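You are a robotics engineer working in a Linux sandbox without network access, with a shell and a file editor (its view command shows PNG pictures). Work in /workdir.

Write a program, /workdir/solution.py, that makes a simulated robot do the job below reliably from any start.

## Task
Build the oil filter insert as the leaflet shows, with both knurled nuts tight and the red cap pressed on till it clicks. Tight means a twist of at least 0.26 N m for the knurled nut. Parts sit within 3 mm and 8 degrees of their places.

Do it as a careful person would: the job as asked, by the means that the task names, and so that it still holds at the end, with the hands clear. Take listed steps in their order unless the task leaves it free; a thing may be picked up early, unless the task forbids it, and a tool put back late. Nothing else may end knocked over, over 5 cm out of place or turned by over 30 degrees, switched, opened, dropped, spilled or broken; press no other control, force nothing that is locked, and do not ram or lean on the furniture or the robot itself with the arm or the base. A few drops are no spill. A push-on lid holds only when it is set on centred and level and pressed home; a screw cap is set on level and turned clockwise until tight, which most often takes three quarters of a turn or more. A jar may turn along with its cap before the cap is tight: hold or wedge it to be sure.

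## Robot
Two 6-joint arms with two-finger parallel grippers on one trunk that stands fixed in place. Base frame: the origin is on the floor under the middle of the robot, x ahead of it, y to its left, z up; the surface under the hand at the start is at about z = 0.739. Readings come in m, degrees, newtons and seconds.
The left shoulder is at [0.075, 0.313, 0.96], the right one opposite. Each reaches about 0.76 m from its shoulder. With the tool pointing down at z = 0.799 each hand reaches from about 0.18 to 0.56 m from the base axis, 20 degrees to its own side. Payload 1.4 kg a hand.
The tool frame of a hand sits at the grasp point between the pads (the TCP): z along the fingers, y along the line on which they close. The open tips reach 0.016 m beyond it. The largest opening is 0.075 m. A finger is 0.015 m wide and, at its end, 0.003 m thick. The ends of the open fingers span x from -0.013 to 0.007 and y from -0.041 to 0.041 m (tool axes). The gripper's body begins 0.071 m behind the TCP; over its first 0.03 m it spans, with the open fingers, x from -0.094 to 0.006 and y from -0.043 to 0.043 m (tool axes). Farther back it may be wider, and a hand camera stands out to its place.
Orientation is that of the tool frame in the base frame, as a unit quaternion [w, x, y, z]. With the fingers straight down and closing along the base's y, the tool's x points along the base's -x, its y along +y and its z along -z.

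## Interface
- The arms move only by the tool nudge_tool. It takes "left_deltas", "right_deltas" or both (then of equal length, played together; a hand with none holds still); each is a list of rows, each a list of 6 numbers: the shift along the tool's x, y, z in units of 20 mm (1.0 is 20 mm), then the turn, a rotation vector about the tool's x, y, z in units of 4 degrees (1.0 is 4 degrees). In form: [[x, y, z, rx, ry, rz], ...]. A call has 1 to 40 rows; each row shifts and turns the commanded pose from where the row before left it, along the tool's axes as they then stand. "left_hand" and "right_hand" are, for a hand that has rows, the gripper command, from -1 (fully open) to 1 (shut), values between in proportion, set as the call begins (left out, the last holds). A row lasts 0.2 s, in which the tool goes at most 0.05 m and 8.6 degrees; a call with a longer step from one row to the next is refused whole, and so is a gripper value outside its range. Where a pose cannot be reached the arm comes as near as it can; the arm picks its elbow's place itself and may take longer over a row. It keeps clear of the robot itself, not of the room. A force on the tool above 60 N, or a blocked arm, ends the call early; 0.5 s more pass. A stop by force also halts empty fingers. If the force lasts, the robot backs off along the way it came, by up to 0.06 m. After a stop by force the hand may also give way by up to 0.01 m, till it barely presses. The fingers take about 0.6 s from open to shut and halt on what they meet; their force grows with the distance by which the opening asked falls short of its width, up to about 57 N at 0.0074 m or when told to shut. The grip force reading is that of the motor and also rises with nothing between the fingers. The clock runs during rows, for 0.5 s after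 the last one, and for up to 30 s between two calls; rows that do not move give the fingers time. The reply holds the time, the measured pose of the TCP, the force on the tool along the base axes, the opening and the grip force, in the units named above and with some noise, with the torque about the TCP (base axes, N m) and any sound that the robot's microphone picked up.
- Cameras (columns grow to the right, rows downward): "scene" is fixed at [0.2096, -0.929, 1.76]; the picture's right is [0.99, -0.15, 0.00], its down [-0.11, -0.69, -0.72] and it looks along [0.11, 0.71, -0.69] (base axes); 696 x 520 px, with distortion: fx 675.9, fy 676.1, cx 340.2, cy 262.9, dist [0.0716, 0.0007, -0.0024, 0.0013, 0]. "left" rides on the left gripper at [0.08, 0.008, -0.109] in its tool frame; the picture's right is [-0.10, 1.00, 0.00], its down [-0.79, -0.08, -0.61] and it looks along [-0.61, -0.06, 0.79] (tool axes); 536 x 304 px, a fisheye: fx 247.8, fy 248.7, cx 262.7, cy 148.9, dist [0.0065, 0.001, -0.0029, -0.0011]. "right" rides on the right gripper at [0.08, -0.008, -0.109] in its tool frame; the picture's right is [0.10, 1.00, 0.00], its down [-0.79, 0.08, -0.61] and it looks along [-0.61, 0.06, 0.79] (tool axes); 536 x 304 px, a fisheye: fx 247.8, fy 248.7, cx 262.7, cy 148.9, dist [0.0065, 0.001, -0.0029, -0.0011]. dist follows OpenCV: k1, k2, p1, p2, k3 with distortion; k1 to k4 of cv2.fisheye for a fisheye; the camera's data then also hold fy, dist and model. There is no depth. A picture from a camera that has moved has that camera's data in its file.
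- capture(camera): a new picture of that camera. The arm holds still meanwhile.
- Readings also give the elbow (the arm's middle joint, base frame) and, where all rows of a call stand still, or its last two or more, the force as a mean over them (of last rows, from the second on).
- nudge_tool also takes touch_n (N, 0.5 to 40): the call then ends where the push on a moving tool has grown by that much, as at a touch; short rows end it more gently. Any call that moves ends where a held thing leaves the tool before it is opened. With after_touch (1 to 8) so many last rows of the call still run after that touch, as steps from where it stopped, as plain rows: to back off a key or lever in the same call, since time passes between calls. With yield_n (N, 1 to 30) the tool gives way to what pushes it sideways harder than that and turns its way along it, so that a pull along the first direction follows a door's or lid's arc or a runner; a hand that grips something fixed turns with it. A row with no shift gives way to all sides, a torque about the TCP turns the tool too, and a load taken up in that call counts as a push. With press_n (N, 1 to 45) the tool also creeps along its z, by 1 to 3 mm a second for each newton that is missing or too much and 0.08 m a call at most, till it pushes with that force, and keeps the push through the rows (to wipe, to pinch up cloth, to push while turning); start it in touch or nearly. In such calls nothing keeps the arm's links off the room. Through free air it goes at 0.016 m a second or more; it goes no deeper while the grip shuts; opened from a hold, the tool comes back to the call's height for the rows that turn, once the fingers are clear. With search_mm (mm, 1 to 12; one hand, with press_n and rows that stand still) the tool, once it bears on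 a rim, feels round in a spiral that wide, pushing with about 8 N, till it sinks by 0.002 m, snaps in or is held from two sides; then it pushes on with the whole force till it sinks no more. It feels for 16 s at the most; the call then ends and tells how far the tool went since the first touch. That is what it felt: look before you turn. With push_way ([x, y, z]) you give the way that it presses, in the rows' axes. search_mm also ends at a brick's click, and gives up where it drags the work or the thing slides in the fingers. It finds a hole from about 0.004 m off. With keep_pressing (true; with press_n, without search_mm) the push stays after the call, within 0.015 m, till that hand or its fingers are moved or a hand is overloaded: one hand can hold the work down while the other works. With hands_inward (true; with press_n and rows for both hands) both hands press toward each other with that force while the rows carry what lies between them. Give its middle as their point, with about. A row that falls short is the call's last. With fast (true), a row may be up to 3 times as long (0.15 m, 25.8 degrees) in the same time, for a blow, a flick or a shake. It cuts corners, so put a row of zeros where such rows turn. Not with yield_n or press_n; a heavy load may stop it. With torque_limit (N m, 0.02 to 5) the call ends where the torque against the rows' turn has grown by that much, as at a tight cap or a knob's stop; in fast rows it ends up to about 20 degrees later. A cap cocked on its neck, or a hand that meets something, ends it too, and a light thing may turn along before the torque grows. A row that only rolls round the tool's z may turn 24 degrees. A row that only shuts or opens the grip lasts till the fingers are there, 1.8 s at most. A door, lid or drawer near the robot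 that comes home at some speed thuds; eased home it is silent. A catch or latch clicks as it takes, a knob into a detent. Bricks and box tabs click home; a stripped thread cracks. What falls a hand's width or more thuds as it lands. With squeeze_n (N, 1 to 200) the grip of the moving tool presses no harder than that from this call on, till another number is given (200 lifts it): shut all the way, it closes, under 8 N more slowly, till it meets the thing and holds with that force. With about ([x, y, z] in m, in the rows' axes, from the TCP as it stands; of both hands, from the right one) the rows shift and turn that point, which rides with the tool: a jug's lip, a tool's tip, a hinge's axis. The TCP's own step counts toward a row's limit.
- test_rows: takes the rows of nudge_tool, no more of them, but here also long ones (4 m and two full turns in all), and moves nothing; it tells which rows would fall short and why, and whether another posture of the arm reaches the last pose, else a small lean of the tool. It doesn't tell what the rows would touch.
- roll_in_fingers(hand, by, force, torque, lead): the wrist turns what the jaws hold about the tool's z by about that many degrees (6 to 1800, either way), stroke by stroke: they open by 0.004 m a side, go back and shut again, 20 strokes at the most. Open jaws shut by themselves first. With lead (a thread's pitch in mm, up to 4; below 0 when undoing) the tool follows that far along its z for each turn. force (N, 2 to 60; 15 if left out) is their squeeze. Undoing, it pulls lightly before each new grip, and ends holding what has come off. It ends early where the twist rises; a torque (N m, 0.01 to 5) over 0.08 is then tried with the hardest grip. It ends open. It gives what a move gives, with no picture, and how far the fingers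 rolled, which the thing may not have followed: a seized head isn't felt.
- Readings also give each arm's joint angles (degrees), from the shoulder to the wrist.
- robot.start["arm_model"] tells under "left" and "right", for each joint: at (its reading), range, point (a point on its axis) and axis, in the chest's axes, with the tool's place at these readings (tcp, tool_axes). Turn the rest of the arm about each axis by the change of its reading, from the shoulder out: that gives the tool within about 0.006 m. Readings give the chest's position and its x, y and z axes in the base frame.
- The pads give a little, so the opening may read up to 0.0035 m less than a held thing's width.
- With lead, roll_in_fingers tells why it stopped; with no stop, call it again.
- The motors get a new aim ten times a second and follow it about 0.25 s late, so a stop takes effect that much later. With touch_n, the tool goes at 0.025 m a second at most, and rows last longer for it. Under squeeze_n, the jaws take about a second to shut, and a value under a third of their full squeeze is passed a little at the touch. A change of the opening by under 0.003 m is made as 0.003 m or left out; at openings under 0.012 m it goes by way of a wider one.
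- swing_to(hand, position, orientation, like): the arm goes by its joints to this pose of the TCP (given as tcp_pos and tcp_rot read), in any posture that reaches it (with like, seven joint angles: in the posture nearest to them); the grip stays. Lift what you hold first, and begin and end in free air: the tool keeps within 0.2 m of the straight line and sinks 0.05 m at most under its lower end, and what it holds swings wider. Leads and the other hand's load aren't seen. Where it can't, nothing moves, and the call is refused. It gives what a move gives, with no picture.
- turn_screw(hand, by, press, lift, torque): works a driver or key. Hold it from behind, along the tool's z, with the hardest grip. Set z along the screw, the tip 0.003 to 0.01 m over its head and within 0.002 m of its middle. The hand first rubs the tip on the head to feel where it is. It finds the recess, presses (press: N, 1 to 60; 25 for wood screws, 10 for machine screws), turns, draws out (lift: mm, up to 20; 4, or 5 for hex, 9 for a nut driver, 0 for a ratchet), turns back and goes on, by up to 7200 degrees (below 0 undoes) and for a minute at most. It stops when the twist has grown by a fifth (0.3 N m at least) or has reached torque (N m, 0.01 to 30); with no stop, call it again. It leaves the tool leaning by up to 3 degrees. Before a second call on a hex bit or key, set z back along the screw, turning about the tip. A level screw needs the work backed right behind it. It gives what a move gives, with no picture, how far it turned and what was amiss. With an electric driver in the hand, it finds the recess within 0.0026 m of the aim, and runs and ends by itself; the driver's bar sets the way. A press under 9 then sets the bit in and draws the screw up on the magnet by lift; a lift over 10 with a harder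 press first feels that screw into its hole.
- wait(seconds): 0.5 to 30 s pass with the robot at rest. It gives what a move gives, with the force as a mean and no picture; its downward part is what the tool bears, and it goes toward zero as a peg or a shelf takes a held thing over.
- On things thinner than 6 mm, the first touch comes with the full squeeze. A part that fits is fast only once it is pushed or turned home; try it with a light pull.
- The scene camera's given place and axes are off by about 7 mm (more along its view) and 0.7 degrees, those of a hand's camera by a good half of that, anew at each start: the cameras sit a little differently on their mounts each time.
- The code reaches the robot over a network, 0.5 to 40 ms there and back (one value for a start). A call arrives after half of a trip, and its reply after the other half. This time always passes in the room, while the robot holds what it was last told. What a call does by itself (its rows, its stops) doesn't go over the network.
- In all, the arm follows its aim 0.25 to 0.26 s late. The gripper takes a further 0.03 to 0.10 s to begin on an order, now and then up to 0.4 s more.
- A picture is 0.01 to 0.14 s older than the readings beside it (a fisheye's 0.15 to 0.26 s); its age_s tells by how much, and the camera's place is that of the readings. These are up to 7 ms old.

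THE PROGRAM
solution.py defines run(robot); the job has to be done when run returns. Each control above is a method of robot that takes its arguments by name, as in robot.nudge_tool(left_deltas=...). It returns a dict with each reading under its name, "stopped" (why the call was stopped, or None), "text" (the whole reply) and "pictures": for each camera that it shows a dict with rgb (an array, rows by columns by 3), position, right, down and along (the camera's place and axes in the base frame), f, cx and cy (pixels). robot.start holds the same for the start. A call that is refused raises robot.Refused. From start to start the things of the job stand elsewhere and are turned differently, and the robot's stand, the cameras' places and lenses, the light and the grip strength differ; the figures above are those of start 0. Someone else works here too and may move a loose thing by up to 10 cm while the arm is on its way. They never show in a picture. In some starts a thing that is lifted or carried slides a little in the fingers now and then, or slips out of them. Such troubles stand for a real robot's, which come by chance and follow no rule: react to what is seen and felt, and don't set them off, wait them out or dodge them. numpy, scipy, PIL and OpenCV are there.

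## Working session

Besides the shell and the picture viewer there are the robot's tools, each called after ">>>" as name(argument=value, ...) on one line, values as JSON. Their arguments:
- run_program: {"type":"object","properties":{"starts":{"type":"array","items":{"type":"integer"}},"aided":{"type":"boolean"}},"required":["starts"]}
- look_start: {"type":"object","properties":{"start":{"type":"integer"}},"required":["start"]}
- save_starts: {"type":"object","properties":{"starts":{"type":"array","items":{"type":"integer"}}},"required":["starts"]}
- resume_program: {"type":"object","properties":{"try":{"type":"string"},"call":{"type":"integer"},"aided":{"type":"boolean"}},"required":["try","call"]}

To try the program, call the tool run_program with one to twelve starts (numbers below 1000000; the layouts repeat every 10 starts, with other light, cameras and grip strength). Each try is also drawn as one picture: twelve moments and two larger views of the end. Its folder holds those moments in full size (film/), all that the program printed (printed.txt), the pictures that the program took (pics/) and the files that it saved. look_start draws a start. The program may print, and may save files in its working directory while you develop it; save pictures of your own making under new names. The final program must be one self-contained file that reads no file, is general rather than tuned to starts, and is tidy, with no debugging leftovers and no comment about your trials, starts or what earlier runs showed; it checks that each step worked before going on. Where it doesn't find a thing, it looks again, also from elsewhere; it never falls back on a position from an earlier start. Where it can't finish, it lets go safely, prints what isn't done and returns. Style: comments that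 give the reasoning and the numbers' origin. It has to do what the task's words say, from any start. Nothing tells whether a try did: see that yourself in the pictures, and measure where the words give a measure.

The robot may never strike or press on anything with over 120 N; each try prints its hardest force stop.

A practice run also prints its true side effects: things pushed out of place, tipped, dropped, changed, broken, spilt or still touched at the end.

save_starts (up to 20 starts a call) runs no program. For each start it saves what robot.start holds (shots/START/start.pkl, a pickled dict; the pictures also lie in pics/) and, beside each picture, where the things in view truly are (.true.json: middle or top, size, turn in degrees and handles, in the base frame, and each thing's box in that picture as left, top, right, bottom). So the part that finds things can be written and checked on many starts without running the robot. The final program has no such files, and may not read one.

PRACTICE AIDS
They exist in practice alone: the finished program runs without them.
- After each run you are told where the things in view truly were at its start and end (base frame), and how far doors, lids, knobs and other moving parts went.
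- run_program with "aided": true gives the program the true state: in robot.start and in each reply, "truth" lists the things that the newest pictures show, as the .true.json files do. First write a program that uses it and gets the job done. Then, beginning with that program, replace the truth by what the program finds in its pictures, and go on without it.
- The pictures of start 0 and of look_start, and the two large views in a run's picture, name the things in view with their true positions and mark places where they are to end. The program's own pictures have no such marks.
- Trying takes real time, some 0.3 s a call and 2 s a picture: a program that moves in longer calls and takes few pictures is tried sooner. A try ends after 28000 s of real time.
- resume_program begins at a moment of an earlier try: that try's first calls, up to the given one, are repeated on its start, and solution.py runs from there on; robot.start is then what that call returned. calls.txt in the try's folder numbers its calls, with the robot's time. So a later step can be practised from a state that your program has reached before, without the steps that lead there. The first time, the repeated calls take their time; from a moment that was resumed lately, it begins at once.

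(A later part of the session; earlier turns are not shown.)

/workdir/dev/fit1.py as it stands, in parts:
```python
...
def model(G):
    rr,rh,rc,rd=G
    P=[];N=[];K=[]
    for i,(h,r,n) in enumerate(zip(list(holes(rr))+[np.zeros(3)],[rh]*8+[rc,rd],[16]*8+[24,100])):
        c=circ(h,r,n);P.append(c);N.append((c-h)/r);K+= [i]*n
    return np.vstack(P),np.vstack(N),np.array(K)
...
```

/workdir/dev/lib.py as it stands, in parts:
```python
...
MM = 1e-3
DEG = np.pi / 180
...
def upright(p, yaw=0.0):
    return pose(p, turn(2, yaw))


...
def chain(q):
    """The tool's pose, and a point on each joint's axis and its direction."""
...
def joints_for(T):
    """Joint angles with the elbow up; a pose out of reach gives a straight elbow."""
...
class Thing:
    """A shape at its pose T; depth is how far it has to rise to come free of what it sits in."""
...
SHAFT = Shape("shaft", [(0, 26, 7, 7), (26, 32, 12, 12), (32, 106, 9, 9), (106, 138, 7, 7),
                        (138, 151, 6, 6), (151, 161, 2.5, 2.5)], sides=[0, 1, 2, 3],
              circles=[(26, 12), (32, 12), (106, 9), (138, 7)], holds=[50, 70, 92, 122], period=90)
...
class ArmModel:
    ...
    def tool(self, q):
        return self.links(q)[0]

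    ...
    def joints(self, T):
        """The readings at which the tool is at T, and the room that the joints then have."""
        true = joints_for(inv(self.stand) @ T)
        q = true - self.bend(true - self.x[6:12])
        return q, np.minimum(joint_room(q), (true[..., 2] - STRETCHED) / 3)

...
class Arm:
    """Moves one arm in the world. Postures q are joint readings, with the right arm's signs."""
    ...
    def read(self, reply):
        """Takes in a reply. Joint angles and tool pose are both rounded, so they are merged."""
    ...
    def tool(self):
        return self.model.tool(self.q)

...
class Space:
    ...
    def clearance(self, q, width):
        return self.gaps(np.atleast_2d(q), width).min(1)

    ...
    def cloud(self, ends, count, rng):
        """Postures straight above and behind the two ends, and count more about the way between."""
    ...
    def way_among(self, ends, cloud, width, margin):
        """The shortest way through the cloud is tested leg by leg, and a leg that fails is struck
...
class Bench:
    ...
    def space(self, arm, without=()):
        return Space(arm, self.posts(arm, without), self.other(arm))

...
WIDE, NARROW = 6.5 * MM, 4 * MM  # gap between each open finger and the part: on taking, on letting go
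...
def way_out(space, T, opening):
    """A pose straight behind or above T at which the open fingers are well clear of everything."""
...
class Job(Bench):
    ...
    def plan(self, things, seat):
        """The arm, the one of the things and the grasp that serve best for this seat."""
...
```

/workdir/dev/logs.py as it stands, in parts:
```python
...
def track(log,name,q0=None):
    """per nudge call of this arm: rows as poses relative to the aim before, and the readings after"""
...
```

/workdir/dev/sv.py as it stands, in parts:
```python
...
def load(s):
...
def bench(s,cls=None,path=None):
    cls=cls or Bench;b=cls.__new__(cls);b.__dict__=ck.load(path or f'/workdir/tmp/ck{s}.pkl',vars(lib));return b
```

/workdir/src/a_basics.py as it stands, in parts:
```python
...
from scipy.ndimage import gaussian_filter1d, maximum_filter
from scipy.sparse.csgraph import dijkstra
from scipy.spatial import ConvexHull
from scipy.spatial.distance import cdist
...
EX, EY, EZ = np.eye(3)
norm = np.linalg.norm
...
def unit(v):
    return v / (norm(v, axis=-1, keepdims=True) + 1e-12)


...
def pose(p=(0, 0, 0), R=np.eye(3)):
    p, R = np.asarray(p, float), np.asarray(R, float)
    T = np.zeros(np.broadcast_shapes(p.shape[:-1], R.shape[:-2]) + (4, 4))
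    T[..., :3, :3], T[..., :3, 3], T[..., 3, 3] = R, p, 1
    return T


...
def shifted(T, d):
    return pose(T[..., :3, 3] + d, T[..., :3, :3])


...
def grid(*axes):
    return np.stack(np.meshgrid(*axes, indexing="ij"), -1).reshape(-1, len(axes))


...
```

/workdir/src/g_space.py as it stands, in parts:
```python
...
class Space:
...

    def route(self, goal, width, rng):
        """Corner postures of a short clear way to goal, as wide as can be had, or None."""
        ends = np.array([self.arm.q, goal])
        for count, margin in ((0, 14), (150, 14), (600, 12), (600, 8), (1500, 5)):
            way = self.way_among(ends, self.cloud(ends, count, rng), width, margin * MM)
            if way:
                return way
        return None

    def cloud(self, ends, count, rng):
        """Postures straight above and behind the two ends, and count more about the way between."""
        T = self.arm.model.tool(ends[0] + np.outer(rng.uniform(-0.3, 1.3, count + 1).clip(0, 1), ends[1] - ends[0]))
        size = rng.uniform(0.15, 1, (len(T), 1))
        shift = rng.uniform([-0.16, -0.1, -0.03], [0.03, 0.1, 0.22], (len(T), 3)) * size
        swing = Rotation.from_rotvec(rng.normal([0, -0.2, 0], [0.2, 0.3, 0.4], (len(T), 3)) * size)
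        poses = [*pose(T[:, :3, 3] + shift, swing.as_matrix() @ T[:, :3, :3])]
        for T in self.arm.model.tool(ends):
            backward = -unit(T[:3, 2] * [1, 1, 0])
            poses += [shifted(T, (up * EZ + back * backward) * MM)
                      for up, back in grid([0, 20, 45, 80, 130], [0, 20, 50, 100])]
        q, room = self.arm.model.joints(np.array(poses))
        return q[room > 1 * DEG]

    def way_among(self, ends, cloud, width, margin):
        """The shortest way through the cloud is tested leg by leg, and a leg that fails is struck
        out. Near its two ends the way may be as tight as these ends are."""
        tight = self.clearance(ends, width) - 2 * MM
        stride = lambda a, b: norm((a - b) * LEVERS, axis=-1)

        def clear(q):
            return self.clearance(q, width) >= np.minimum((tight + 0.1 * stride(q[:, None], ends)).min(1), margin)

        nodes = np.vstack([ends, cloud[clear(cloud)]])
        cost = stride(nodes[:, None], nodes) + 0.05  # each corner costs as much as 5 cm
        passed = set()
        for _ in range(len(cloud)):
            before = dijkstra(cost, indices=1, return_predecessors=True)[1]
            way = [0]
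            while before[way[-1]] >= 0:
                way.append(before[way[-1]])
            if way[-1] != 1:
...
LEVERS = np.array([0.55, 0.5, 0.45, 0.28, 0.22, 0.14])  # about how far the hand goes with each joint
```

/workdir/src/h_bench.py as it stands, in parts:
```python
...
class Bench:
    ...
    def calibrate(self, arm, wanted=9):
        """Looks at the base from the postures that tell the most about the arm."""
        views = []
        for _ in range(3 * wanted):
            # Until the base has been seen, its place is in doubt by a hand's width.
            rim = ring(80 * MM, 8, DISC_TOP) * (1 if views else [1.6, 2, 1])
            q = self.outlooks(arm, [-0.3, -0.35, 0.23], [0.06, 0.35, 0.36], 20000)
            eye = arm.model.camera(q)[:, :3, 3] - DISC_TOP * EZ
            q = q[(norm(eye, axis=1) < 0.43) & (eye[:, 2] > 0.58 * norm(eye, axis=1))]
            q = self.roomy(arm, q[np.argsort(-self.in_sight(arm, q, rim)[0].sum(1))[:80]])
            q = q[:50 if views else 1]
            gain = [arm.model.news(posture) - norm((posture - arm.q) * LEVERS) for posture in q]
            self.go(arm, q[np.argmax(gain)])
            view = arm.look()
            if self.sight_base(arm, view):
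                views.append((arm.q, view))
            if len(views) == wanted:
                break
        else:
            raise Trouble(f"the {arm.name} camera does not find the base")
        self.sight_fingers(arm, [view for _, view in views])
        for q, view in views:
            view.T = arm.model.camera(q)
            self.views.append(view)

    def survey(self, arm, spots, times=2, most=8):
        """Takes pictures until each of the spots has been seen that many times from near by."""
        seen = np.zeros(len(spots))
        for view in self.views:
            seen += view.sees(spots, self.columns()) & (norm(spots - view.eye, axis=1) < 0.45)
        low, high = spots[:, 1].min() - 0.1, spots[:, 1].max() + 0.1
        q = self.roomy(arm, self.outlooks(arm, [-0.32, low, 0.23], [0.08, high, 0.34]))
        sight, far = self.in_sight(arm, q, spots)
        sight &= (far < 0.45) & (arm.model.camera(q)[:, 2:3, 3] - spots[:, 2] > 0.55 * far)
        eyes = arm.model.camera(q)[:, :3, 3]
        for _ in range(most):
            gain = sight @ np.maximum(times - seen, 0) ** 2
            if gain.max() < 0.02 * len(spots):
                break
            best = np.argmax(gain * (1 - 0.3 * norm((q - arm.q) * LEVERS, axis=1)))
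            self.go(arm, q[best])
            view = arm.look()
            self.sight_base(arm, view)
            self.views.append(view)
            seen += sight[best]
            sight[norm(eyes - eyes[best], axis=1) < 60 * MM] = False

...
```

```bash
cd /workdir && cat dev/build.sh dev/common.py dev/ck.py dev/main_a.py dev/sv.py dev/t25.py dev/t18.py dev/t17.py dev/rec.py dev/mont.py
```

```text
#!/bin/bash
# usage: build.sh [dev main]
cd /workdir; cat src/*.py > dev/lib.py; cp dev/lib.py solution.py
[ -n "$1" ] && cat dev/common.py dev/$1 >> solution.py
python3 -m py_compile solution.py && wc -l solution.py

import sys,pickle,time; sys.path.insert(0,'/workdir/dev')
import ck
from rec import Rec
np.set_printoptions(precision=1,suppress=True,linewidth=200)
SC=np.r_[[1e3]*3,[1/DEG]*3]
def restore(robot,path):
    robot=Rec(robot);b=Job.__new__(Job);b.__dict__=ck.load(path,globals(),robot)
    for a in b.arms:
        a.read(robot.start)
        for k in("lash","slack","droop"): a.__dict__.setdefault(k,np.zeros(6))
    return robot,b
def seat_of(sh,p,z,d): return Thing(sh,upright([*p,z*MM]),d*MM)
def note(tag,d,*more): print(' ',tag,(d*SC)[:3],*more,end='')
SHOTS=[]
def record(b):
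    look=Arm.look
    def l2(a):
        v=look(a);SHOTS.append(dict(n=a.robot.n,arm=a.name,view=v,T0=v.T,tool=a.tool,width=a.width,things=[(t.shape,next((x.tool@x.grip for x in b.arms if x.held is t),t.T)) for t in b.things],k=b.things.index(a.held) if a.held else None,truth=a.robot.log[-1][3].get('truth')));return v
    Arm.look=l2
def save(robot): ck.dump(dict(shots=SHOTS,log=robot.log),'shots.pkl',globals())
def checkpoint(robot,b):
    d=dict(b.__dict__,views=[]);ck.dump(d,'ck%d.pkl'%robot.n,globals())
"""checkpoints: pickle the job without robot; classes and shapes by name"""
import pickle,io
def dump(obj,path,G):
    names={id(v):k for k,v in G.items() if (isinstance(v,type) and v.__module__==G['Thing'].__module__) or isinstance(v,G['Shape'])}
    class P(pickle.Pickler):
        def persistent_id(s,o):
            if id(o) in names: return names[id(o)]
            if type(o).__name__ in('Rec','Fake'): return '@robot'
        def reducer_override(s,o):
            if isinstance(o,G['View']): return (G['View'],(o.picture,o.T,o.blockers))
            return NotImplemented
    with open(path,'wb') as f: P(f,4).dump(obj)
def load(path,G,robot=None):
    class U(pickle.Unpickler):
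        def persistent_load(s,k): return robot if k=='@robot' else G[k]
    return U(open(path,'rb')).load()
def run(robot):
    robot,b=restore(robot,'/workdir/tmp/ck4.pkl');robot.n=96;record(b);S=seat_of;done=[]
    seats=[S(BUSH,(0,0),23,17),S(SHAFT,(0,0),26,26)]+[S(CANDLE,p,24,16) for p in sorted(SOCKETS.tolist(),key=lambda p:-p[0])]+[S(TUBE,p,40,122) for p in ROD_PLACES]+[S(PLATE,(0,0),140,47)]
    try:
      for seat in seats:
        arm,th,g,w=b.plan([t for t in b.things if t.shape is seat.shape and t not in done],seat)
        b.take(arm,th,g,w);g0=arm.grip;print(robot.n,th.shape.name,arm.name[0],'%.0f'%(180-lean_of(g)/DEG),end='')
        f=b.in_hand(arm,arm.look());note('grip',offset(arm.grip,g0),int(f.support*100))
        b.let_go(arm,b.put(arm,seat));done.append(th);checkpoint(robot,b);print()
    finally: save(robot)
import os;os.environ['OMP_NUM_THREADS']='1'
import lib,time,pickle
from lib import *
from mont import mont
np.set_printoptions(precision=2,suppress=True,linewidth=200)
SC=np.r_[[1e3]*3,[1/DEG]*3]
def load(s):
    d=pickle.load(open(f'/workdir/runs/009_start{s}/survey.pkl','rb'))
    V=[View(*v) for v in d['views']];M=[]
    for m in d['models']:
        a=ArmModel.__new__(ArmModel);a.__dict__=m;M.append(a)
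    F=[np.array([.06,.3,.96]),np.array([.06,-.3,.96])];a,b=M[0].stand[:3,3],M[1].stand[:3,3]
    yaw=np.arctan2(*(a-b)[[1,0]])-np.pi/2;W=upright((a+b)/2,yaw)@pose(-(F[0]+F[1])/2)
    if os.path.exists('/workdir/tmp/W.pkl'): W=pickle.load(open('/workdir/tmp/W.pkl','rb'))[s];yaw=yaw_of(W)
    tr=[(t['name'],point(W,t['centre']),t.get('yaw',0)*DEG+yaw) for t in d['truth']]
    return V,M,W,tr,d
def draw(v,outline,s=3,box=None,col=(0,255,0),gam=1):
    uv=v.pixels(outline[:,:3]);c=uv.mean(0) if len(uv) else v.size/2
    w,h=box if box else (int(np.ptp(uv[:,0]))+24,int(np.ptp(uv[:,1]))+24)
    A=np.array([[s,0,(w/2-c[0])*s],[0,s,(h/2-c[1])*s]])
    im=cv2.warpAffine(((v.picture['rgb'][...,::-1]/255.)**gam*255).astype(np.uint8),A,(int(w*s),int(h*s)),flags=cv2.INTER_CUBIC)
    for u in uv@A[:,:2].T+A[:,2]: cv2.circle(im,tuple((u*8).round().astype(int).tolist()),6,col,-1,cv2.LINE_AA,3)
    return im
def side(v,c,w,lo,hi,s=4,axis=EZ,gam=.7,marks=True):
    """picture laid on the upright plane through c facing the camera; s px per mm"""
    x=unit(np.cross(c-v.eye,axis));us=np.arange(-w,w,1/s)*MM;zs=np.arange(hi,lo,-1/s)*MM
    P=c+us[None,:,None]*x+zs[:,None,None]*axis
    im=cv2.remap(((v.picture['rgb'][...,::-1]/255.)**gam*255).astype(np.uint8),v.pixels(P).astype(np.float32),None,cv2.INTER_CUBIC)
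    for z in range(int(np.ceil(lo/10))*10,int(hi),10):
        y=int((hi-z)*s);cv2.line(im,(0,y),(8,y),(0,255,255));cv2.putText(im,str(z),(9,y+4),0,.35,(0,255,255))
    e=v.eye-c-axis*(lo+hi)/2e3;cv2.putText(im,'d%d e%d'%(norm(e)*1e3,np.arcsin(e@axis/norm(e))/DEG),(40,12),0,.4,(255,255,0));return im
import ck
def bench(s,cls=None,path=None):
    cls=cls or Bench;b=cls.__new__(cls);b.__dict__=ck.load(path or f'/workdir/tmp/ck{s}.pkl',vars(lib));return b
from sv import *
import glob
d=ck.load('../runs/011_start4/shots.pkl',vars(lib));ims=[]
for s in d['shots']:
    sh,T=[x for x in s['things'] if x[0] is BUSH][0];v=s['view'];print(s['n'],(inv(s['tool'])@T)[:3,3]*1e3,offset(v.T,s['T0'])*SC);v.T=s['T0']
    ims.append(draw(v,np.vstack([sh.outline(v,T),carried(s['tool'],finger_outline(s['width'])),BASE.outline(v,np.eye(4))[:0 if len(ims)<2 else 999]]),3,(220,200),gam=.7))
mont(ims,'../tmp/m.png')
b=bench(0,Job,glob.glob('../runs/011_start4/ck*')[0]);S=lambda sh,p,z,d:Thing(sh,upright([*p,z*MM]),d*MM)
arm,th,g,w=b.plan([t for t in b.things if t.shape is SHAFT],S(SHAFT,(0,0),26,26));sp=b.space(arm);near=way_out(sp,th.T@g,w+2*WIDE)
print(arm.width,sp.clearance(np.array([arm.aim,arm.model.joints(near)[0]]),arm.width)*1e3,offset(near,th.T@g)*SC,arm.tool[:3,3]*1e3)
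from sv import *
S=lambda sh,p,z,d:Thing(sh,upright([*p,z*MM]),d*MM)
seats=[S(BUSH,(0,0),20,20),S(SHAFT,(0,0),23,26)]+[S(CANDLE,p,24,16) for p in sorted(SOCKETS.tolist(),key=lambda p:-p[0])]+[S(TUBE,p,40,122) for p in ROD_PLACES]+[S(PLATE,(0,0),140,44)]+[S(NUT,p,146,16) for p in ROD_PLACES]+[S(GEAR,(0,0),162,22),S(CAP,(0,0),176,8)]
for s in range(10):
    b=bench(s);t=time.time();print(s,(point(inv(b.W),[0,0,0])*1e3).round(),end=' ');done=[]
    for seat in seats:
        best=(np.inf,)
        for arm in b.arms:
            lv=rate_grasps(b.space(arm),seat,NARROW)
            for th in b.things:
                if th.shape is seat.shape and th not in done:
                    c,i=best_grasp(th.shape,rate_grasps(b.space(arm,[th]),th,WIDE),lv)
                    if c<=best[0]: best=(c,i,arm,th)
        c,i,arm,th=best;th.T=seat.T;done.append(th)
        print('%s:%s%d/%d=%.1f'%(th.shape.name[:3],arm.name[0],i[0],i[1]*5,c),end=' ')
    print('%.0fs'%(time.time()-t))
from sv import *
import ck,sys
class Fake: pass
for s in map(int,sys.argv[1:]):
    V,M,W,tr,d=load(s);t=time.time();print(s,end=' ')
    r=Fake();r.start=pickle.load(open(f'../shots/{s}/start.pkl','rb'));b=Bench(r);b.views=V
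    last=[x for x in d['log'] if x[1]!='capture'][-1][3]
    for a,m in zip(b.arms,M): a.model=m;a.read(last);a.aim=a.q
    b.take_stock();E=[]
    for n,c,y in tr:
        if n=='clamping nut': continue
        x=min(b.things[4:],key=lambda t:norm(t.place[:2]-c[:2])+isinstance(t.shape,Block));E.append(norm(x.place[:2]-c[:2])*1e3)
        if x.shape.period: print('%.1f'%(wrap(yaw_of(x.T)-y,x.shape.period)/DEG),end=' ')
    print('n',len(b.things),'max err %.1f'%max(E),'tint',[round(x.shape.tint(V,x.T,b.columns([x])),2) for x in b.things if x.shape.paint],b.fences[0,:3],'calls',d['log'][-1][0],'%.0fs'%(time.time()-t))
    ck.dump(dict(b.__dict__,W=W),f'../tmp/ck{s}.pkl',vars(lib))
import pickle,time,numpy as np
class Rec:
    """proxy that counts and logs the calls"""
    def __init__(s,robot,n=0): s._r=robot;s.start=robot.start;s.Refused=robot.Refused;s.n=n;s.log=[]
    def __getattr__(s,k):
        if k.startswith('_'): raise AttributeError(k)
        f=getattr(s._r,k)
        def call(**a):
            r=f(**a);s.n+=1
            s.log.append((s.n,k,a,{x:y for x,y in r.items() if x!='pictures'}));return r
        return call
import sys,cv2,numpy as np
def mont(ims,out,cols=3,s=1.0,labels=None):
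    ims=[cv2.resize(i,None,fx=s,fy=s,interpolation=cv2.INTER_CUBIC) for i in ims]
    H=max(i.shape[0] for i in ims);W=max(i.shape[1] for i in ims)
    ims=[cv2.copyMakeBorder(i,0,H-i.shape[0],0,W-i.shape[1],0) for i in ims]
    if labels:
        for i,l in zip(ims,labels): cv2.putText(i,str(l),(3,16),0,0.5,(0,255,255),1)
    while len(ims)%cols: ims.append(np.zeros_like(ims[0]))
    cv2.imwrite(out,np.vstack([np.hstack(ims[i:i+cols]) for i in range(0,len(ims),cols)]))
if __name__=='__main__':
    out,cols,s=sys.argv[1],int(sys.argv[2]),float(sys.argv[3]);f=sys.argv[4:]
    mont([cv2.imread(x) for x in f],out,cols,s,[x.split('/')[-1][:-4] for x in f])
```

View /workdir/start0/pics/000_scene.png

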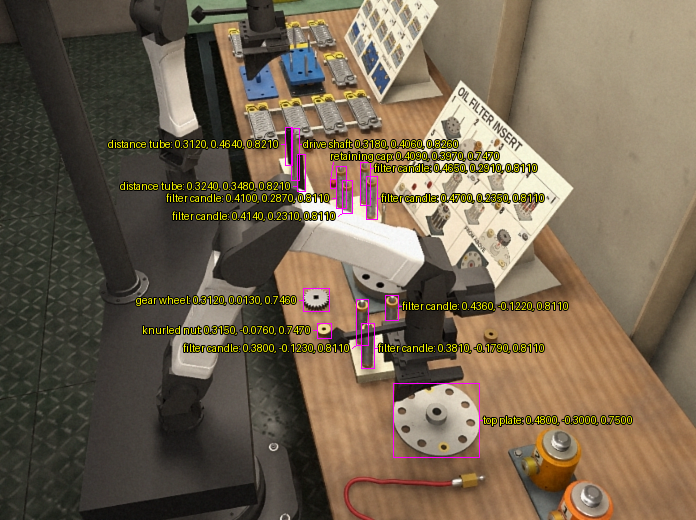

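```bash
cd /workdir/dev && ls ../runs/015_start4 && cat > t27.py <<'E'
from sv import *
import glob
b=bench(0,Job,glob.glob('../runs/015_start4/ck*')[0]);S=lambda sh,p,z,d:Thing(sh,upright([*p,z*MM]),d*MM)
arm,th,g,w=b.plan([t for t in b.things if t.shape is SHAFT],S(SHAFT,(0,0),26,26));sp=b.space(arm);near=way_out(sp,th.T@g,w+2*WIDE)
goal=arm.model.joints(near)[0]
print(arm.name,arm.width,arm.held,sp.clearance(np.array([arm.q,goal]),arm.width)*1e3,arm.tool[:3,3]*1e3,near[:3,3]*1e3,arm.q/DEG,goal/DEG)
print(sp.clearance(np.linspace(arm.q,goal,30),arm.width)*1e3)
ends=np.array([arm.q,goal])
for count, margin in ((0, 14), (150, 14), (600, 12), (600, 8), (1500, 5)):
    c=sp.cloud(ends,count,b.rng);t=time.time();print(len(c),(sp.clearance(c,arm.width)>margin*MM).sum(),sp.way_among(ends,c,arm.width,margin*MM),time.time()-t)
for t in b.things: print(t.shape.name,t.place*1e3)
E
python3 t27.py
```

```text
calls.txt
ck116.pkl
film
film.png
pics
printed.txt
shots.pkl
solution.py
left 0.045 None [17.9  22.19] [  2.76   0.43 139.54] [-112.95  368.23   81.68] [-35.38  52.7   51.18  57.65  88.43 -10.26] [ 18.34   9.79 158.11 -40.56 106.56  13.42]
[ 17.9    6.71   4.59  14.43  18.02   6.85   1.21   7.67  20.43  33.09  27.25  17.8    7.51  -0.19  -7.05  -5.96   3.68  14.63  11.07   1.33  -3.59  -3.03   0.04  -7.44 -15.99 -13.51  -7.83  -0.46
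  10.89  22.19]
36 30 None 0.22620463371276855
172 112 None 0.8550729751586914
595 409 None 3.9852216243743896
598 416 None 4.452631235122681
1404 1072 None 28.511051654815674
base [0. 0. 0.]
base [0. 0. 0.]
rod [ 0. 60. 40.]
rod [ -0. -60.  40.]
candle rack [-149.08  198.17   -0.6 ]
candle rack [  16.53 -186.09   -0.73]
shaft holder [-73.96 370.78  -0.46]
candle [-128.    164.65    7.4 ]
candle [-182.6  177.1    7.4]
candle [-115.55  219.24    7.4 ]
candle [-170.15  231.7     7.4 ]
candle [ -10.65 -214.89    7.27]
candle [ -12.27 -158.92    7.27]
candle [  45.33 -213.27    7.27]
candle [  43.7  -157.29    7.27]
shaft [-73.96 370.78   5.54]
tube [-55.33 315.85  31.54]
tube [-92.58 425.7   31.54]
top plate [ -12.92 -351.96   -0.33]
gear [-165.79 -102.22   -0.22]
bush [ 0.  0. 23.]
nut [-149.12 -356.62    0.24]
nut [-210.36   83.92    0.05]
cap [-152.06    8.02    0.29]
```

```bash
cd /workdir && python3 - <<'E'
s=open('src/g_space.py').read()
a=s.index("    def route(self")
s=s[:a]+'''    def route(self, goal, width, rng):
        """Corner postures of a short clear way to goal, as wide as can be had, or None.

        Near its two ends the way may be as tight as these ends are."""
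        ends = np.array([self.arm.q, goal])
        tight = self.clearance(ends, width) - 2 * MM

        def advance(a, b):
            """How much of the straight leg from a to b is clear (0 to 1)."""
            leg = np.linspace(a, b, int(stride(a, b) / (8 * MM)) + 3)[1:]
            wanted = np.minimum((tight + 0.1 * stride(leg[:, None], ends)).min(1), margin * MM)
            return np.logical_and.accumulate(self.clearance(leg, width) >= wanted).mean()

        for count, margin in ((100, 14), (250, 9), (700, 5)):
            way = joined_trees(ends, self.cloud(ends, count, rng), advance)
            if way:
                return shortened(shortened(way[::-1], advance)[::-1], advance)[1:]
        return None

    def cloud(self, ends, count, rng):
        """Postures straight above and behind the two ends, and count more about the way between."""
        poses = [shifted(T, (up * EZ - back * unit(T[:3, 2] * [1, 1, 0])) * MM)
                 for back, up in grid([0, 30, 90], [170, 100, 45]) for T in self.arm.model.tool(ends)]
        T = self.arm.model.tool(ends[0] + np.outer(rng.uniform(-0.3, 1.3, count).clip(0, 1), ends[1] - ends[0]))
        size = rng.uniform(0.3, 1, (count, 1))
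        shift = rng.uniform([-0.16, -0.1, -0.03], [0.05, 0.1, 0.25], (count, 3)) * size
        swing = Rotation.from_rotvec(rng.normal([0, -0.2, 0], [0.2, 0.3, 0.4], (count, 3)) * size)
        q, room = self.arm.model.joints(np.vstack([poses, pose(T[:, :3, 3] + shift, swing.as_matrix() @ T[:, :3, :3])]))
        return q[room > 1 * DEG]


def stride(a, b):
    """About how far the hand goes between two postures."""
    return norm((a - b) * [0.55, 0.5, 0.45, 0.28, 0.22, 0.14], axis=-1)


def joined_trees(ends, cloud, advance):
    """Grows a tree of clear legs from each end, by turns toward the cloud and toward each other."""
    def grow(tree, target):
        branch = tree[np.argmin(stride(np.array([branch[-1] for branch in tree]), target))]
        share = advance(branch[-1], target)
        if share > 0:
            branch = branch + [branch[-1] + (target - branch[-1]) * (1 if share == 1 else 0.8 * share)]
            tree.append(branch)
        return branch, share == 1

    trees = [[[end]] for end in ends]
    for target, side in itertools.product([ends[1], *cloud], (0, 1)):
        branch, _ = grow(trees[side], target)
        other, met = grow(trees[1 - side], branch[-1])
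        if met:
            return (branch + other[-2::-1])[::1 - 2 * side]
    return None


def shortened(way, advance):
    """The way with each corner put as far along it as a clear leg reaches."""
    marks = [way[0]] + [q for a, b in zip(way, way[1:]) for q in np.linspace(a, b, int(stride(a, b) / 0.06) + 2)[1:]]
    kept = [0]
    while kept[-1] < len(marks) - 1:
        at = kept[-1]
        kept.append(next((k for k in range(len(marks) - 1, at + 1, -1) if advance(marks[at], marks[k]) == 1), at + 1))
    return [marks[k] for k in kept]
'''
s=s.replace("from scipy.sparse.csgraph import dijkstra\n","")
open('src/g_space.py','w').write(s)
s=open('src/a_basics.py').read().replace("from scipy.sparse.csgraph import dijkstra\n","");open('src/a_basics.py','w').write(s)
s=open('src/h_bench.py').read().replace("norm((posture - arm.q) * LEVERS)","stride(posture, arm.q)").replace("norm((q - arm.q) * LEVERS, axis=1)","stride(q, arm.q)");open('src/h_bench.py','w').write(s)
E
dev/build.sh main_a.py; cd dev; cat > t27.py <<'E'
from sv import *
import glob
b=bench(0,Job,glob.glob('../runs/015_start4/ck*')[0]);S=lambda sh,p,z,d:Thing(sh,upright([*p,z*MM]),d*MM)
arm,th,g,w=b.plan([t for t in b.things if t.shape is SHAFT],S(SHAFT,(0,0),26,26));sp=b.space(arm);near=way_out(sp,th.T@g,w+2*WIDE)
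goal=arm.model.joints(near)[0]
for k in range(3):
    t=time.time();r=sp.route(goal,arm.width,b.rng);print(time.time()-t,arm.model.tool(np.array(r))[:,:3,3]*1e3)
E
python3 t27.py
```

```text
1465 solution.py
0.8819222450256348 [[  11.75   22.07  183.09]
 [-100.71  370.06  187.12]
 [-112.95  368.23   81.67]]
0.8749163150787354 [[  11.75   22.07  183.09]
 [-100.71  370.06  187.12]
 [-112.95  368.23   81.67]]
0.8853518962860107 [[  11.75   22.07  183.09]
 [-100.71  370.06  187.12]
 [-112.95  368.23   81.67]]
```

>>> resume_program(try="009_start4", call=96, aided=true)

```text
start 4: the program crashed; ended at 430 s after 102 calls; force stops 0; side effects: cf candle is still touched; picture: runs/016_start4/film.png
truly, at the start (base frame, m): filter candle middle [0.325, 0.239, 0.807], turned -107.0 degrees; filter candle middle [0.378, 0.223, 0.807], turned -107.0 degrees; filter candle middle [0.308, 0.186, 0.807], turned -107.0 degrees; filter candle middle [0.362, 0.169, 0.807], turned -107.0 degrees; filter candle middle [0.452, -0.162, 0.807], turned -92.0 degrees; filter candle middle [0.508, -0.164, 0.807], turned -92.0 degrees; filter candle middle [0.45, -0.218, 0.807], turned -92.0 degrees; filter candle middle [0.506, -0.22, 0.807], turned -92.0 degrees; distance tube middle [0.415, 0.426, 0.818], turned -75.0 degrees; distance tube middle [0.444, 0.314, 0.818], turned -75.0 degrees; bronze bush middle [0.561, 0.118, 0.75], turned -82.0 degrees; drive shaft middle [0.43, 0.37, 0.822], turned -75.0 degrees; top plate middle [0.439, -0.354, 0.747], turned -99.0 degrees; gear wheel middle [0.305, -0.095, 0.743], turned -133.0 degrees; retaining cap middle [0.326, 0.014, 0.743], turned -164.0 degrees; knurled nut middle [0.303, -0.349, 0.744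], turned 39.0 degrees
truly, at the end (base frame, m): filter candle middle [0.535, 0.01, 0.823], turned -153.0 degrees; filter candle middle [0.522, 0.036, 0.839], turned -124.0 degrees; filter candle middle [0.532, -0.027, 0.823], turned -99.0 degrees; filter candle middle [0.362, 0.169, 0.807], turned -107.0 degrees; filter candle middle [0.452, -0.162, 0.807], turned -92.0 degrees; filter candle middle [0.508, -0.164, 0.807], turned -92.0 degrees; filter candle middle [0.45, -0.218, 0.807], turned -92.0 degrees; filter candle middle [0.506, -0.22, 0.807], turned -92.0 degrees; distance tube middle [0.411, 0.425, 0.818], turned -75.0 degrees; distance tube middle [0.441, 0.313, 0.818], turned -75.0 degrees; bronze bush middle [0.477, -0.005, 0.773], turned -86.0 degrees; drive shaft middle [0.478, -0.005, 0.842], turned -95.0 degrees; top plate middle [0.439, -0.354, 0.747], turned -99.0 degrees; gear wheel middle [0.305, -0.095, 0.743], turned -133.0 degrees; retaining cap middle [0.326, 0.014, 0.743], turned -164.0 degrees; knurled nut middle [0.303, -0.349, 0.744], turned 39.0 degrees
102 bush l 20  grip [ 0.4 -0.4 -0.1] 70  hover [-0.5  0.1 20.2]  in [-0.3 -0.4  6.9]  home [ 0.4 -0.7 -0.1] [-1.6, 0.8, 1.8]
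119 shaft l 55  grip [-0.5 -0.1  0.3] 79  hover [ 1.4  1.7 29.6]  in [ 1.4  2.3 18.1]  home [ 1.9  0.4 -0.5] [-3.2, 2.6, 2.4]
143 candle l 30  grip [ 0.2 -0.5  0. ] 73  hover [-2.6 -1.  18.7]  in [-0.7  0.3  8.8]  home [ 0.4  0.1 -0.5] [2.5, -1.5, 2.3]
166 candle r 30  grip [ 0.   0.5 -0.4] 81  hover [-0.8  0.5 18.8]  in [-0.8  0.5  6.7]  home [-0.2  0.8 -0.1] [0.5, 0.6, 3.2]
187 candle l 25  grip [-0.4  0.3 -0.6] 82  hover [ 0.7 -1.8 22. ]  in [ 1.4 -2.6 16.1]  spiral [ 8.3 -5.4 16.6]Traceback (most recent call last):
  File "<frozen runpy>", line 203, in _run_module_as_main
  File "<frozen runpy>", line 88, in _run_code
  File "solution.py", line 1464, in run
    b.let_go(arm,b.put(arm,seat));done.append(th);checkpoint(robot,b);print()
                 ~~~~~^^^^^^^^^^
  File "solution.py", line 1423, in put
    raise Trouble("not in")
<run_path>.Trouble: not in
```

View /workdir/runs/016_start4/film.png

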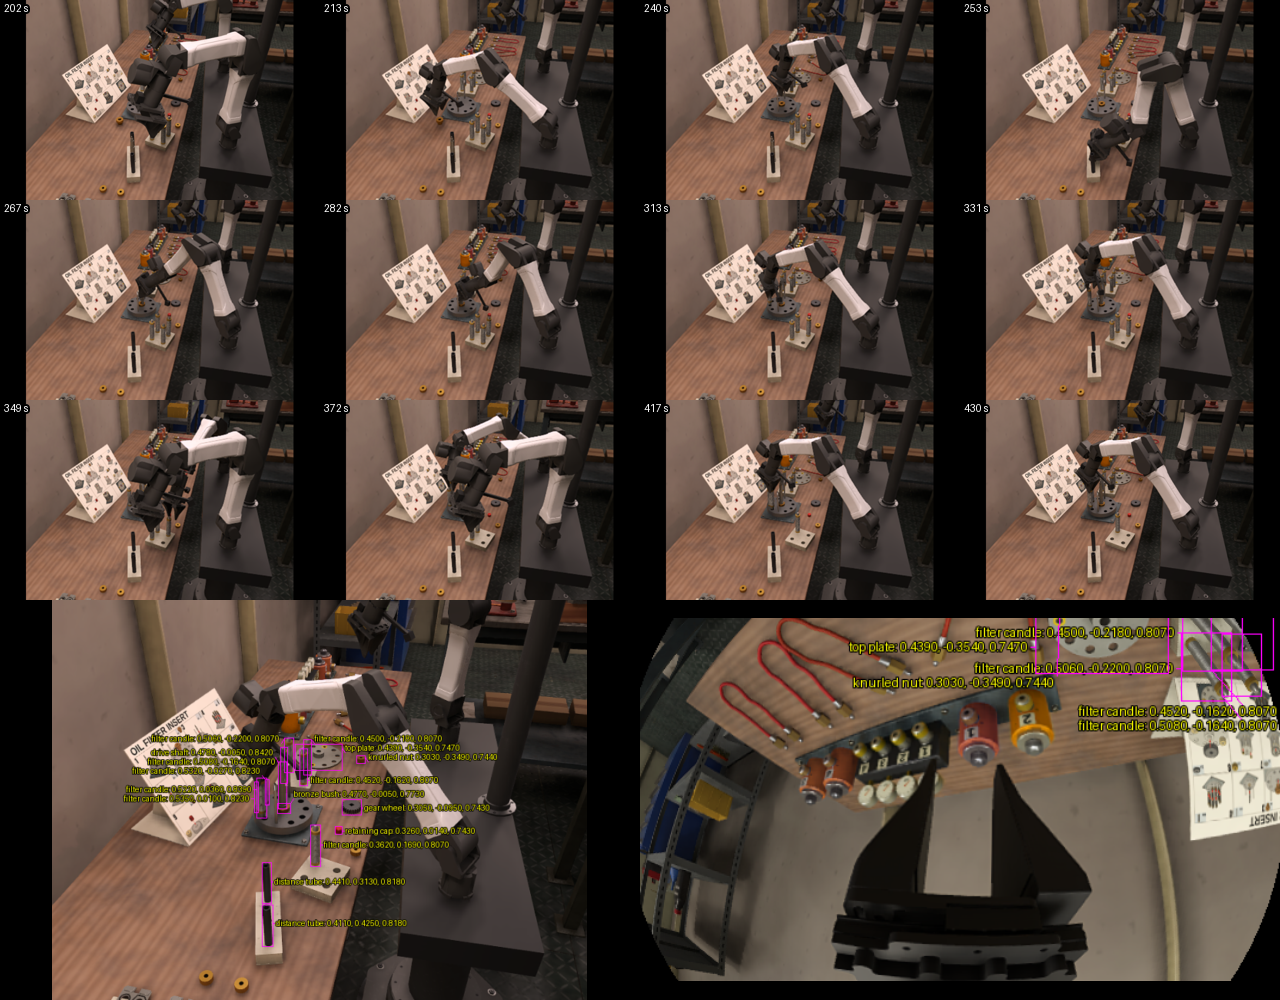

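```bash
cd /workdir/dev; cat logs.py; cat > t28.py <<'E'
from sv import *
import sys
d=ck.load('../runs/%s/shots.pkl'%sys.argv[1],vars(lib));lo,hi=map(int,sys.argv[2:4])
prev={}
for n,k,a,r in d['log']:
    if k=='capture': continue
    for h in('left','right'):
        q=np.delete(r[h+'_joint angles'],2);p=np.array(r[h+'_tcp_pos'])*1e3
        if lo<=n<=hi and h+'_deltas' in a:
            rows=np.array(a[h+'_deltas']);w,*x=r[h+'_tcp_rot'];R=Rotation.from_quat([*x,w]).as_matrix()
            print(n,h[0],len(rows),'cmd',(R@rows[:,:3].sum(0)*20).round(1),'got',(p-prev[h][0]).round(1),'dq',(q-prev[h][1]).round(1),'F',r[h+'_ft_force'],'w %.1f'%(r[h+'_width']*1e3),r['stopped'] or '')
        prev[h]=p,q
print(prev)
E
python3 t28.py 016_start4 186 200; python3 t28.py 016_start4 120 134
```

```text
from sv import *
def track(log,name,q0=None):
    """per nudge call of this arm: rows as poses relative to the aim before, and the readings after"""
    a=Arm.__new__(Arm);a.name=name;a.side=1 if name=='left' else -1;a.foot=np.array([.06,.3*a.side,.96]);out=[]
    for n,k,args,r in log:
        if k=='nudge_tool' and name+'_deltas' in args:
            a.read(r);T=[np.eye(4)]
            for row in np.array(args[name+'_deltas']): T.append(T[-1]@pose(row[:3]*.02,rot_exp(row[3:]*4*DEG)))
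            out.append((n,np.array(T),a.q.copy(),r))
    return out
186 l 6 cmd [0. 0. 0.] got [-0.4  0.  -0.2] dq [-0.1  0.1 -0.1  0.1 -0.3 -0.4] F [0.3, 0.0, 0.2] w 20.8 
187 l 10 cmd [ 1.9  0.8 31.7] got [-0.3  1.1 27.1] dq [-0.3 -2.8 -3.8  6.8 -0.3 -0.3] F [-0.3, 0.3, -1.3] w 20.8 
190 l 19 cmd [ 109.  -200.    11.3] got [ 139.5 -176.8   15.3] dq [ 15.5  42.8 -65.   22.   -1.1  -0.9] F [-3.0, 1.4, -1.7] w 20.8 
193 l 5 cmd [-1.2 -1.  -7.8] got [ -1.5  -1.6 -10. ] dq [ 0.5  0.   2.3 -2.2  0.9  0. ] F [1.8, -0.8, 0.4] w 20.8 
194 l 5 cmd [2.8 1.3 5.7] got [1.5 0.5 5.3] dq [-0.4  0.  -1.1  0.9 -0.8 -0.1] F [-0.3, 0.4, -0.6] w 20.8 
195 l 4 cmd [ 0.1  0.4 -4.2] got [ 0.5  0.8 -3.5] dq [ 0.   0.   0.8 -0.9  0.3  0.2] F [1.3, -0.6, 0.0] w 20.8 
196 l 4 cmd [-1.  -3.   3.8] got [-0.5 -3.4  4.9] dq [ 0.2  0.  -1.1  0.8 -0.5  0.2] F [-1.6, 0.0, -0.8] w 20.8 
197 l 10 cmd [ -1.   -1.5 -13.8] got [-0.2 -0.4 -6. ] dq [ 0.  -0.6  2.5 -2.4 -0.1 -0.2] F [3.3, -1.5, 4.0] w 20.8 
198 l 38 cmd [1.  0.7 5.4] got [ 4.6 -2.   0.4] dq [ 0.   0.2  0.  -1.3  0.1  0. ] F [2.7, -0.8, 2.4] w 20.8 
{'left': (array([517.1,  41. , 894.2]), array([28.9, 45.4, 62.1, 46.5, 88.1,  0.3])), 'right': (array([ 311.9, -484.7, 1035. ]), array([-36.2,  -2.2,  94.7,  64. ,  91. ,   3.2]))}
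122 l 35 cmd [ -12.6 -386.8    9.1] got [  51.5 -366.3   18.1] dq [ 55.   19.8 -39.9  22.4  28.1  23. ] F [1.1, 0.4, -0.6] w 17.2 
125 l 6 cmd [ 5.2 -5.4  3.1] got [ 4.3 -4.9  1.3] dq [ 0.2  0.5  1.5 -5.1  0.3 -0.4] F [1.2, 0.7, -1.0] w 17.2 
126 l 4 cmd [ 3.3 -3.   6.8] got [ 1.9 -2.7  3.5] dq [ 0.2 -0.1 -0.7  0.5  0.3  0.5] F [-0.7, 1.1, -1.6] w 17.2 
127 l 4 cmd [-1.   6.1 -4.2] got [-1.5  3.7 -4.1] dq [-0.4  0.1  0.8 -0.4 -0.4 -0.3] F [-0.8, 0.3, -1.7] w 17.2 
128 l 4 cmd [ 4.3 -0.9  6.1] got [3.3 1.4 2.8] dq [-0.2 -0.2 -0.1 -0.5  0.2 -0.2] F [0.3, -0.2, -2.6] w 17.2 
129 l 9 cmd [ -4.2   1.2 -19.7] got [ -1.3  -1.4 -11.6] dq [ 0.3  1.7  0.5 -2.   0.3  0.1] F [1.2, 0.1, -0.7] w 17.2 
130 l 11 cmd [ -2.3  -2.3 -23.1] got [ -0.1  -2.2 -18.6] dq [ 0.1  3.   0.5 -3.8 -0.1  0.1] F [-3.2, 2.6, 2.4] w 17.2 
131 l 4 cmd [ 6.6  2.1 12.2] got [1.6 2.  0.9] dq [-0.2 -0.1  0.   0.   0.1 -0.2] F [-0.3, -0.6, -1.4] w 17.2 
132 l 4 cmd [0. 0. 0.] got [ 2.8 -1.8  3.1] dq [ 0.   0.   0.  -1.1  0.3 -0.1] F [0.5, 0.5, -0.9] w 27.2 
133 l 9 cmd [-43.1   9.6   9.4] got [-35.    8.2  18.8] dq [ 2.6 -7.9 10.5 -4.6  2.3  1.6] F [1.4, -0.9, -1.1] w 27.2 
134 l 23 cmd [-62.4 225.8  90.5] got [-124.9  232.7   65.1] dq [-33.3 -42.7  14.5  56.2 -30.8 -34.3] F [1.6, -0.9, -0.9] w 34.0 
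{'left': (array([517.1,  41. , 894.2]), array([28.9, 45.4, 62.1, 46.5, 88.1,  0.3])), 'right': (array([ 311.9, -484.7, 1035. ]), array([-36.2,  -2.2,  94.7,  64. ,  91. ,   3.2]))}
```

```bash
cd /workdir/dev; cat > t29.py <<'E'
from logs import *
import sys
np.set_printoptions(precision=2,suppress=True,linewidth=200,sign=' ',floatmode='fixed')
d=ck.load('../runs/%s/shots.pkl'%sys.argv[1],vars(lib));h=sys.argv[2];lo,hi=map(int,sys.argv[3:5])
Arm.lash=np.zeros(6)
tr=track(d['log'],h);aim=chain(tr[0][2])[0];pq=tr[0][2];pa=pq
for n,T,q,r in tr[1:]:
    aim=aim@T[-1];a=joints_for(aim)
    if lo<=n<=hi: print(n,'%2d'%(len(T)-1),'cmd',(a-pa).clip(-9*DEG,9*DEG)/DEG,'aim-q',(a-q)/DEG,'w%.0f'%(r[h+'_width']*1e3))
    pq,pa=q,a
E
python3 t29.py 016_start4 left 100 200
```

```text
100 10 cmd [-0.29  3.65  4.88 -8.08 -0.04 -0.29] aim-q [ 0.07 -0.04  0.59 -0.36  0.14 -0.08] w49
101  6 cmd [ 0.00  0.00  0.00  0.00  0.00  0.00] aim-q [ 0.09 -0.23  0.63 -0.33  0.28 -0.03] w35
102  6 cmd [-0.01 -1.35 -1.22  2.03 -0.14 -0.04] aim-q [ 0.09 -0.95 -0.90  0.50  0.16 -0.06] w35
105 29 cmd [-9.00 -6.15  2.85  4.92 -3.89 -9.00] aim-q [ 0.22 -0.31 -0.42  0.01  0.33  0.24] w35
108  5 cmd [ 0.48  1.15 -1.37  0.38  0.81  0.15] aim-q [ 0.29 -0.24 -0.50  0.28  0.45  0.29] w35
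109 10 cmd [ 0.05  0.89  1.58 -2.48  0.12  0.04] aim-q [ 0.31 -0.68  0.53 -0.53  0.38  0.39] w35
110  8 cmd [-0.25  1.09  1.24 -2.33 -0.05 -0.40] aim-q [ 0.20 -0.03  0.91 -1.32  0.37 -0.01] w35
111  4 cmd [-0.24 -0.83 -1.36  1.58  0.12 -0.01] aim-q [ 0.06 -0.84 -0.09 -0.19  0.45  0.15] w35
112  4 cmd [ 0.00  0.00  0.00  0.00  0.00  0.00] aim-q [ 0.09 -0.82  0.55 -0.27  0.35  0.15] w45
113 12 cmd [-0.54 -9.00  1.57  7.16 -0.32 -0.62] aim-q [ 0.03 -1.25  0.58  0.09  0.06  0.01] w45
114 38 cmd [ 9.00 -9.00  9.00 -9.00  9.00  9.00] aim-q [ 0.37 -0.47 -0.14  0.76  0.29  0.18] w31
117  9 cmd [-2.92  9.00 -7.84 -6.15 -2.58 -1.90] aim-q [ 0.33 -0.49 -0.50  1.02  0.23  0.32] w31
118  6 cmd [ 0.00  0.00  0.00  0.00  0.00  0.00] aim-q [ 0.28 -0.48 -0.46  0.94  0.31  0.27] w17
119 13 cmd [-0.05 -9.00 -1.32  9.00 -0.12  0.07] aim-q [ 0.37 -1.03 -1.02 -0.61  0.58  0.18] w17
122 35 cmd [-9.00  9.00 -9.00  9.00 -9.00 -9.00] aim-q [ 0.20 -0.77 -0.27 -1.10  0.13  0.04] w17
125  6 cmd [-0.28  0.38  1.31 -5.14 -0.49  0.49] aim-q [ 0.16 -0.82 -0.45 -1.15 -0.06  0.12] w17
126  4 cmd [-0.04 -0.34 -0.59 -0.04 -0.19 -0.60] aim-q [ 0.27 -1.13 -0.29 -1.68  0.07  0.05] w17
127  4 cmd [ 0.59 -0.08  0.95 -0.39  0.61  0.61] aim-q [ 0.53 -1.24 -0.12 -1.66  0.23  0.38] w17
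128  4 cmd [ 0.01 -0.23 -0.62 -0.00 -0.67  0.04] aim-q [ 0.29 -1.33 -0.70 -1.19 -0.19  0.13] w17
129  9 cmd [-0.19  2.33  0.97 -2.30 -0.02 -0.10] aim-q [ 0.39 -0.67 -0.21 -1.45  0.06  0.17] w17
130 11 cmd [-0.34  3.54  0.74 -4.26 -0.03 -0.30] aim-q [ 0.20 -0.14 -0.00 -1.94 -0.05 -0.03] w17
131  4 cmd [ 0.56 -1.30 -0.48  0.72 -0.14  0.50] aim-q [ 0.53 -1.33 -0.49 -1.24 -0.10  0.23] w17
132  4 cmd [ 0.00  0.00  0.00  0.00  0.00  0.00] aim-q [ 0.58 -1.35 -0.49 -0.10  0.20  0.16] w27
133  9 cmd [-2.93 -7.64  9.00 -4.44 -2.28 -1.70] aim-q [ 0.17 -1.11  0.51  0.03  0.22  0.04] w27
134 23 cmd [ 9.00 -9.00  9.00  9.00  9.00  9.00] aim-q [ 0.83 -0.30 -0.53  1.25  0.53  0.91] w34
137 16 cmd [ 0.70  9.00  9.00 -9.00  0.49  0.75] aim-q [ 0.59 -0.20 -0.41  1.12  0.45  0.75] w34
138  4 cmd [-0.68 -0.74 -0.45  0.21 -0.51 -0.52] aim-q [ 0.36 -0.69 -0.33  0.87  0.21  0.54] w34
139  4 cmd [ 0.12  0.68  0.89 -0.64  0.55  0.49] aim-q [ 0.56 -0.26 -0.15  0.69  0.57  0.85] w34
140  4 cmd [ 0.45 -0.72 -0.64  0.25  0.03 -0.04] aim-q [ 0.70 -0.81 -0.55  1.07  0.30  0.67] w34
141  4 cmd [ 0.01  0.25  0.09  0.23 -0.75 -0.51] aim-q [ 0.64 -0.44 -0.35  0.80  0.22  0.39] w34
142  6 cmd [ 0.00  0.00  0.00  0.00  0.00  0.00] aim-q [ 0.69 -0.43 -0.35  0.80  0.34  0.68] w21
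143 10 cmd [ 0.07 -6.10 -3.12  8.97 -0.37 -0.28] aim-q [ 0.45 -0.67 -0.70  1.05  0.06  0.52] w21
146 30 cmd [-9.00  9.00 -9.00  9.00  1.81  1.21] aim-q [ 0.15  0.41 -1.05  0.54  0.29  0.31] w21
149  5 cmd [ 0.55 -0.82  2.81 -3.23  0.89  0.03] aim-q [ 0.39 -0.57  0.27 -0.23  0.47  0.05] w21
150  4 cmd [-0.06 -0.37  0.92 -0.78  0.17 -0.64] aim-q [ 0.30 -0.88  0.48 -0.29  0.28 -0.00] w21
151  4 cmd [-0.31 -0.31  0.21 -0.06 -0.67  0.63] aim-q [ 0.25 -1.07  0.59 -0.15  0.16  0.04] w21
152  4 cmd [-0.00 -0.19  0.10  0.50  0.69 -0.63] aim-q [ 0.15 -1.07  0.60 -0.15  0.03  0.01] w21
153 10 cmd [ 0.46  1.41  1.32 -2.47 -0.09 -0.01] aim-q [ 0.35  0.06 -0.07  0.20  0.31  0.09] w21
154  8 cmd [-0.14  0.99  1.23 -2.23 -0.41 -0.01] aim-q [ 0.20  0.13  0.62 -0.49 -0.10  0.04] w21
155  4 cmd [ 0.29 -1.23  0.00  0.68  0.74 -0.34] aim-q [ 0.40 -0.91  0.43  0.18  0.39  0.03] w21
156  4 cmd [ 0.00  0.00  0.00  0.00  0.00  0.00] aim-q [ 0.31 -0.91  0.55  0.02  0.10  0.01] w31
157 14 cmd [ 1.48 -9.00 -1.73  9.00  1.02  1.27] aim-q [ 0.50 -0.33 -0.59  0.91  0.76  0.41] w31
158 27 cmd [ 9.00 -9.00  9.00  9.00 -9.00 -9.00] aim-q [ 0.72  0.03 -0.36  0.41 -0.18  0.36] w31
182 16 cmd [-9.00  2.84  9.00 -9.00 -2.10 -6.06] aim-q [ 0.34  0.26 -0.14  0.21  0.12  0.47] w35
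185  9 cmd [-0.20  4.86  6.38 -9.00 -0.01  0.22] aim-q [ 0.35  0.12 -0.28  0.58  0.32  0.60] w35
186  6 cmd [ 0.00  0.00  0.00  0.00  0.00  0.00] aim-q [ 0.26  0.02 -0.21  0.43  0.04  0.21] w21
187 10 cmd [ 0.48 -3.24 -4.33  7.08  0.64  0.47] aim-q [ 0.46 -0.40 -0.71  0.74  0.39  0.37] w21
190 19 cmd [-9.00  9.00 -9.00  9.00  0.76  0.81] aim-q [ 0.07 -0.27  0.36 -0.24  0.06  0.28] w21
193  5 cmd [-0.36 -0.09  1.93 -1.85 -0.61  0.01] aim-q [ 0.21 -0.35  0.02  0.10  0.31  0.29] w21
194  5 cmd [ 0.62 -0.00 -1.19  0.80  1.07  0.01] aim-q [ 0.44 -0.33 -0.07  0.01  0.55  0.21] w21
195  4 cmd [-0.11  0.11  0.75 -0.79 -0.58 -0.46] aim-q [ 0.32 -0.22 -0.14  0.08  0.31 -0.08] w21
196  4 cmd [-0.17  0.03 -0.88  0.77  0.58  0.11] aim-q [ 0.33 -0.21  0.06  0.04  0.41  0.27] w21
197 10 cmd [-0.22  0.22  2.75 -2.91 -0.04  0.02] aim-q [ 0.14  0.58  0.33 -0.43  0.25  0.08] w21
198 38 cmd [ 0.00 -0.60 -0.01  0.00 -0.44 -0.13] aim-q [ 0.13 -0.14  0.32  0.84 -0.06 -0.04] w21
```

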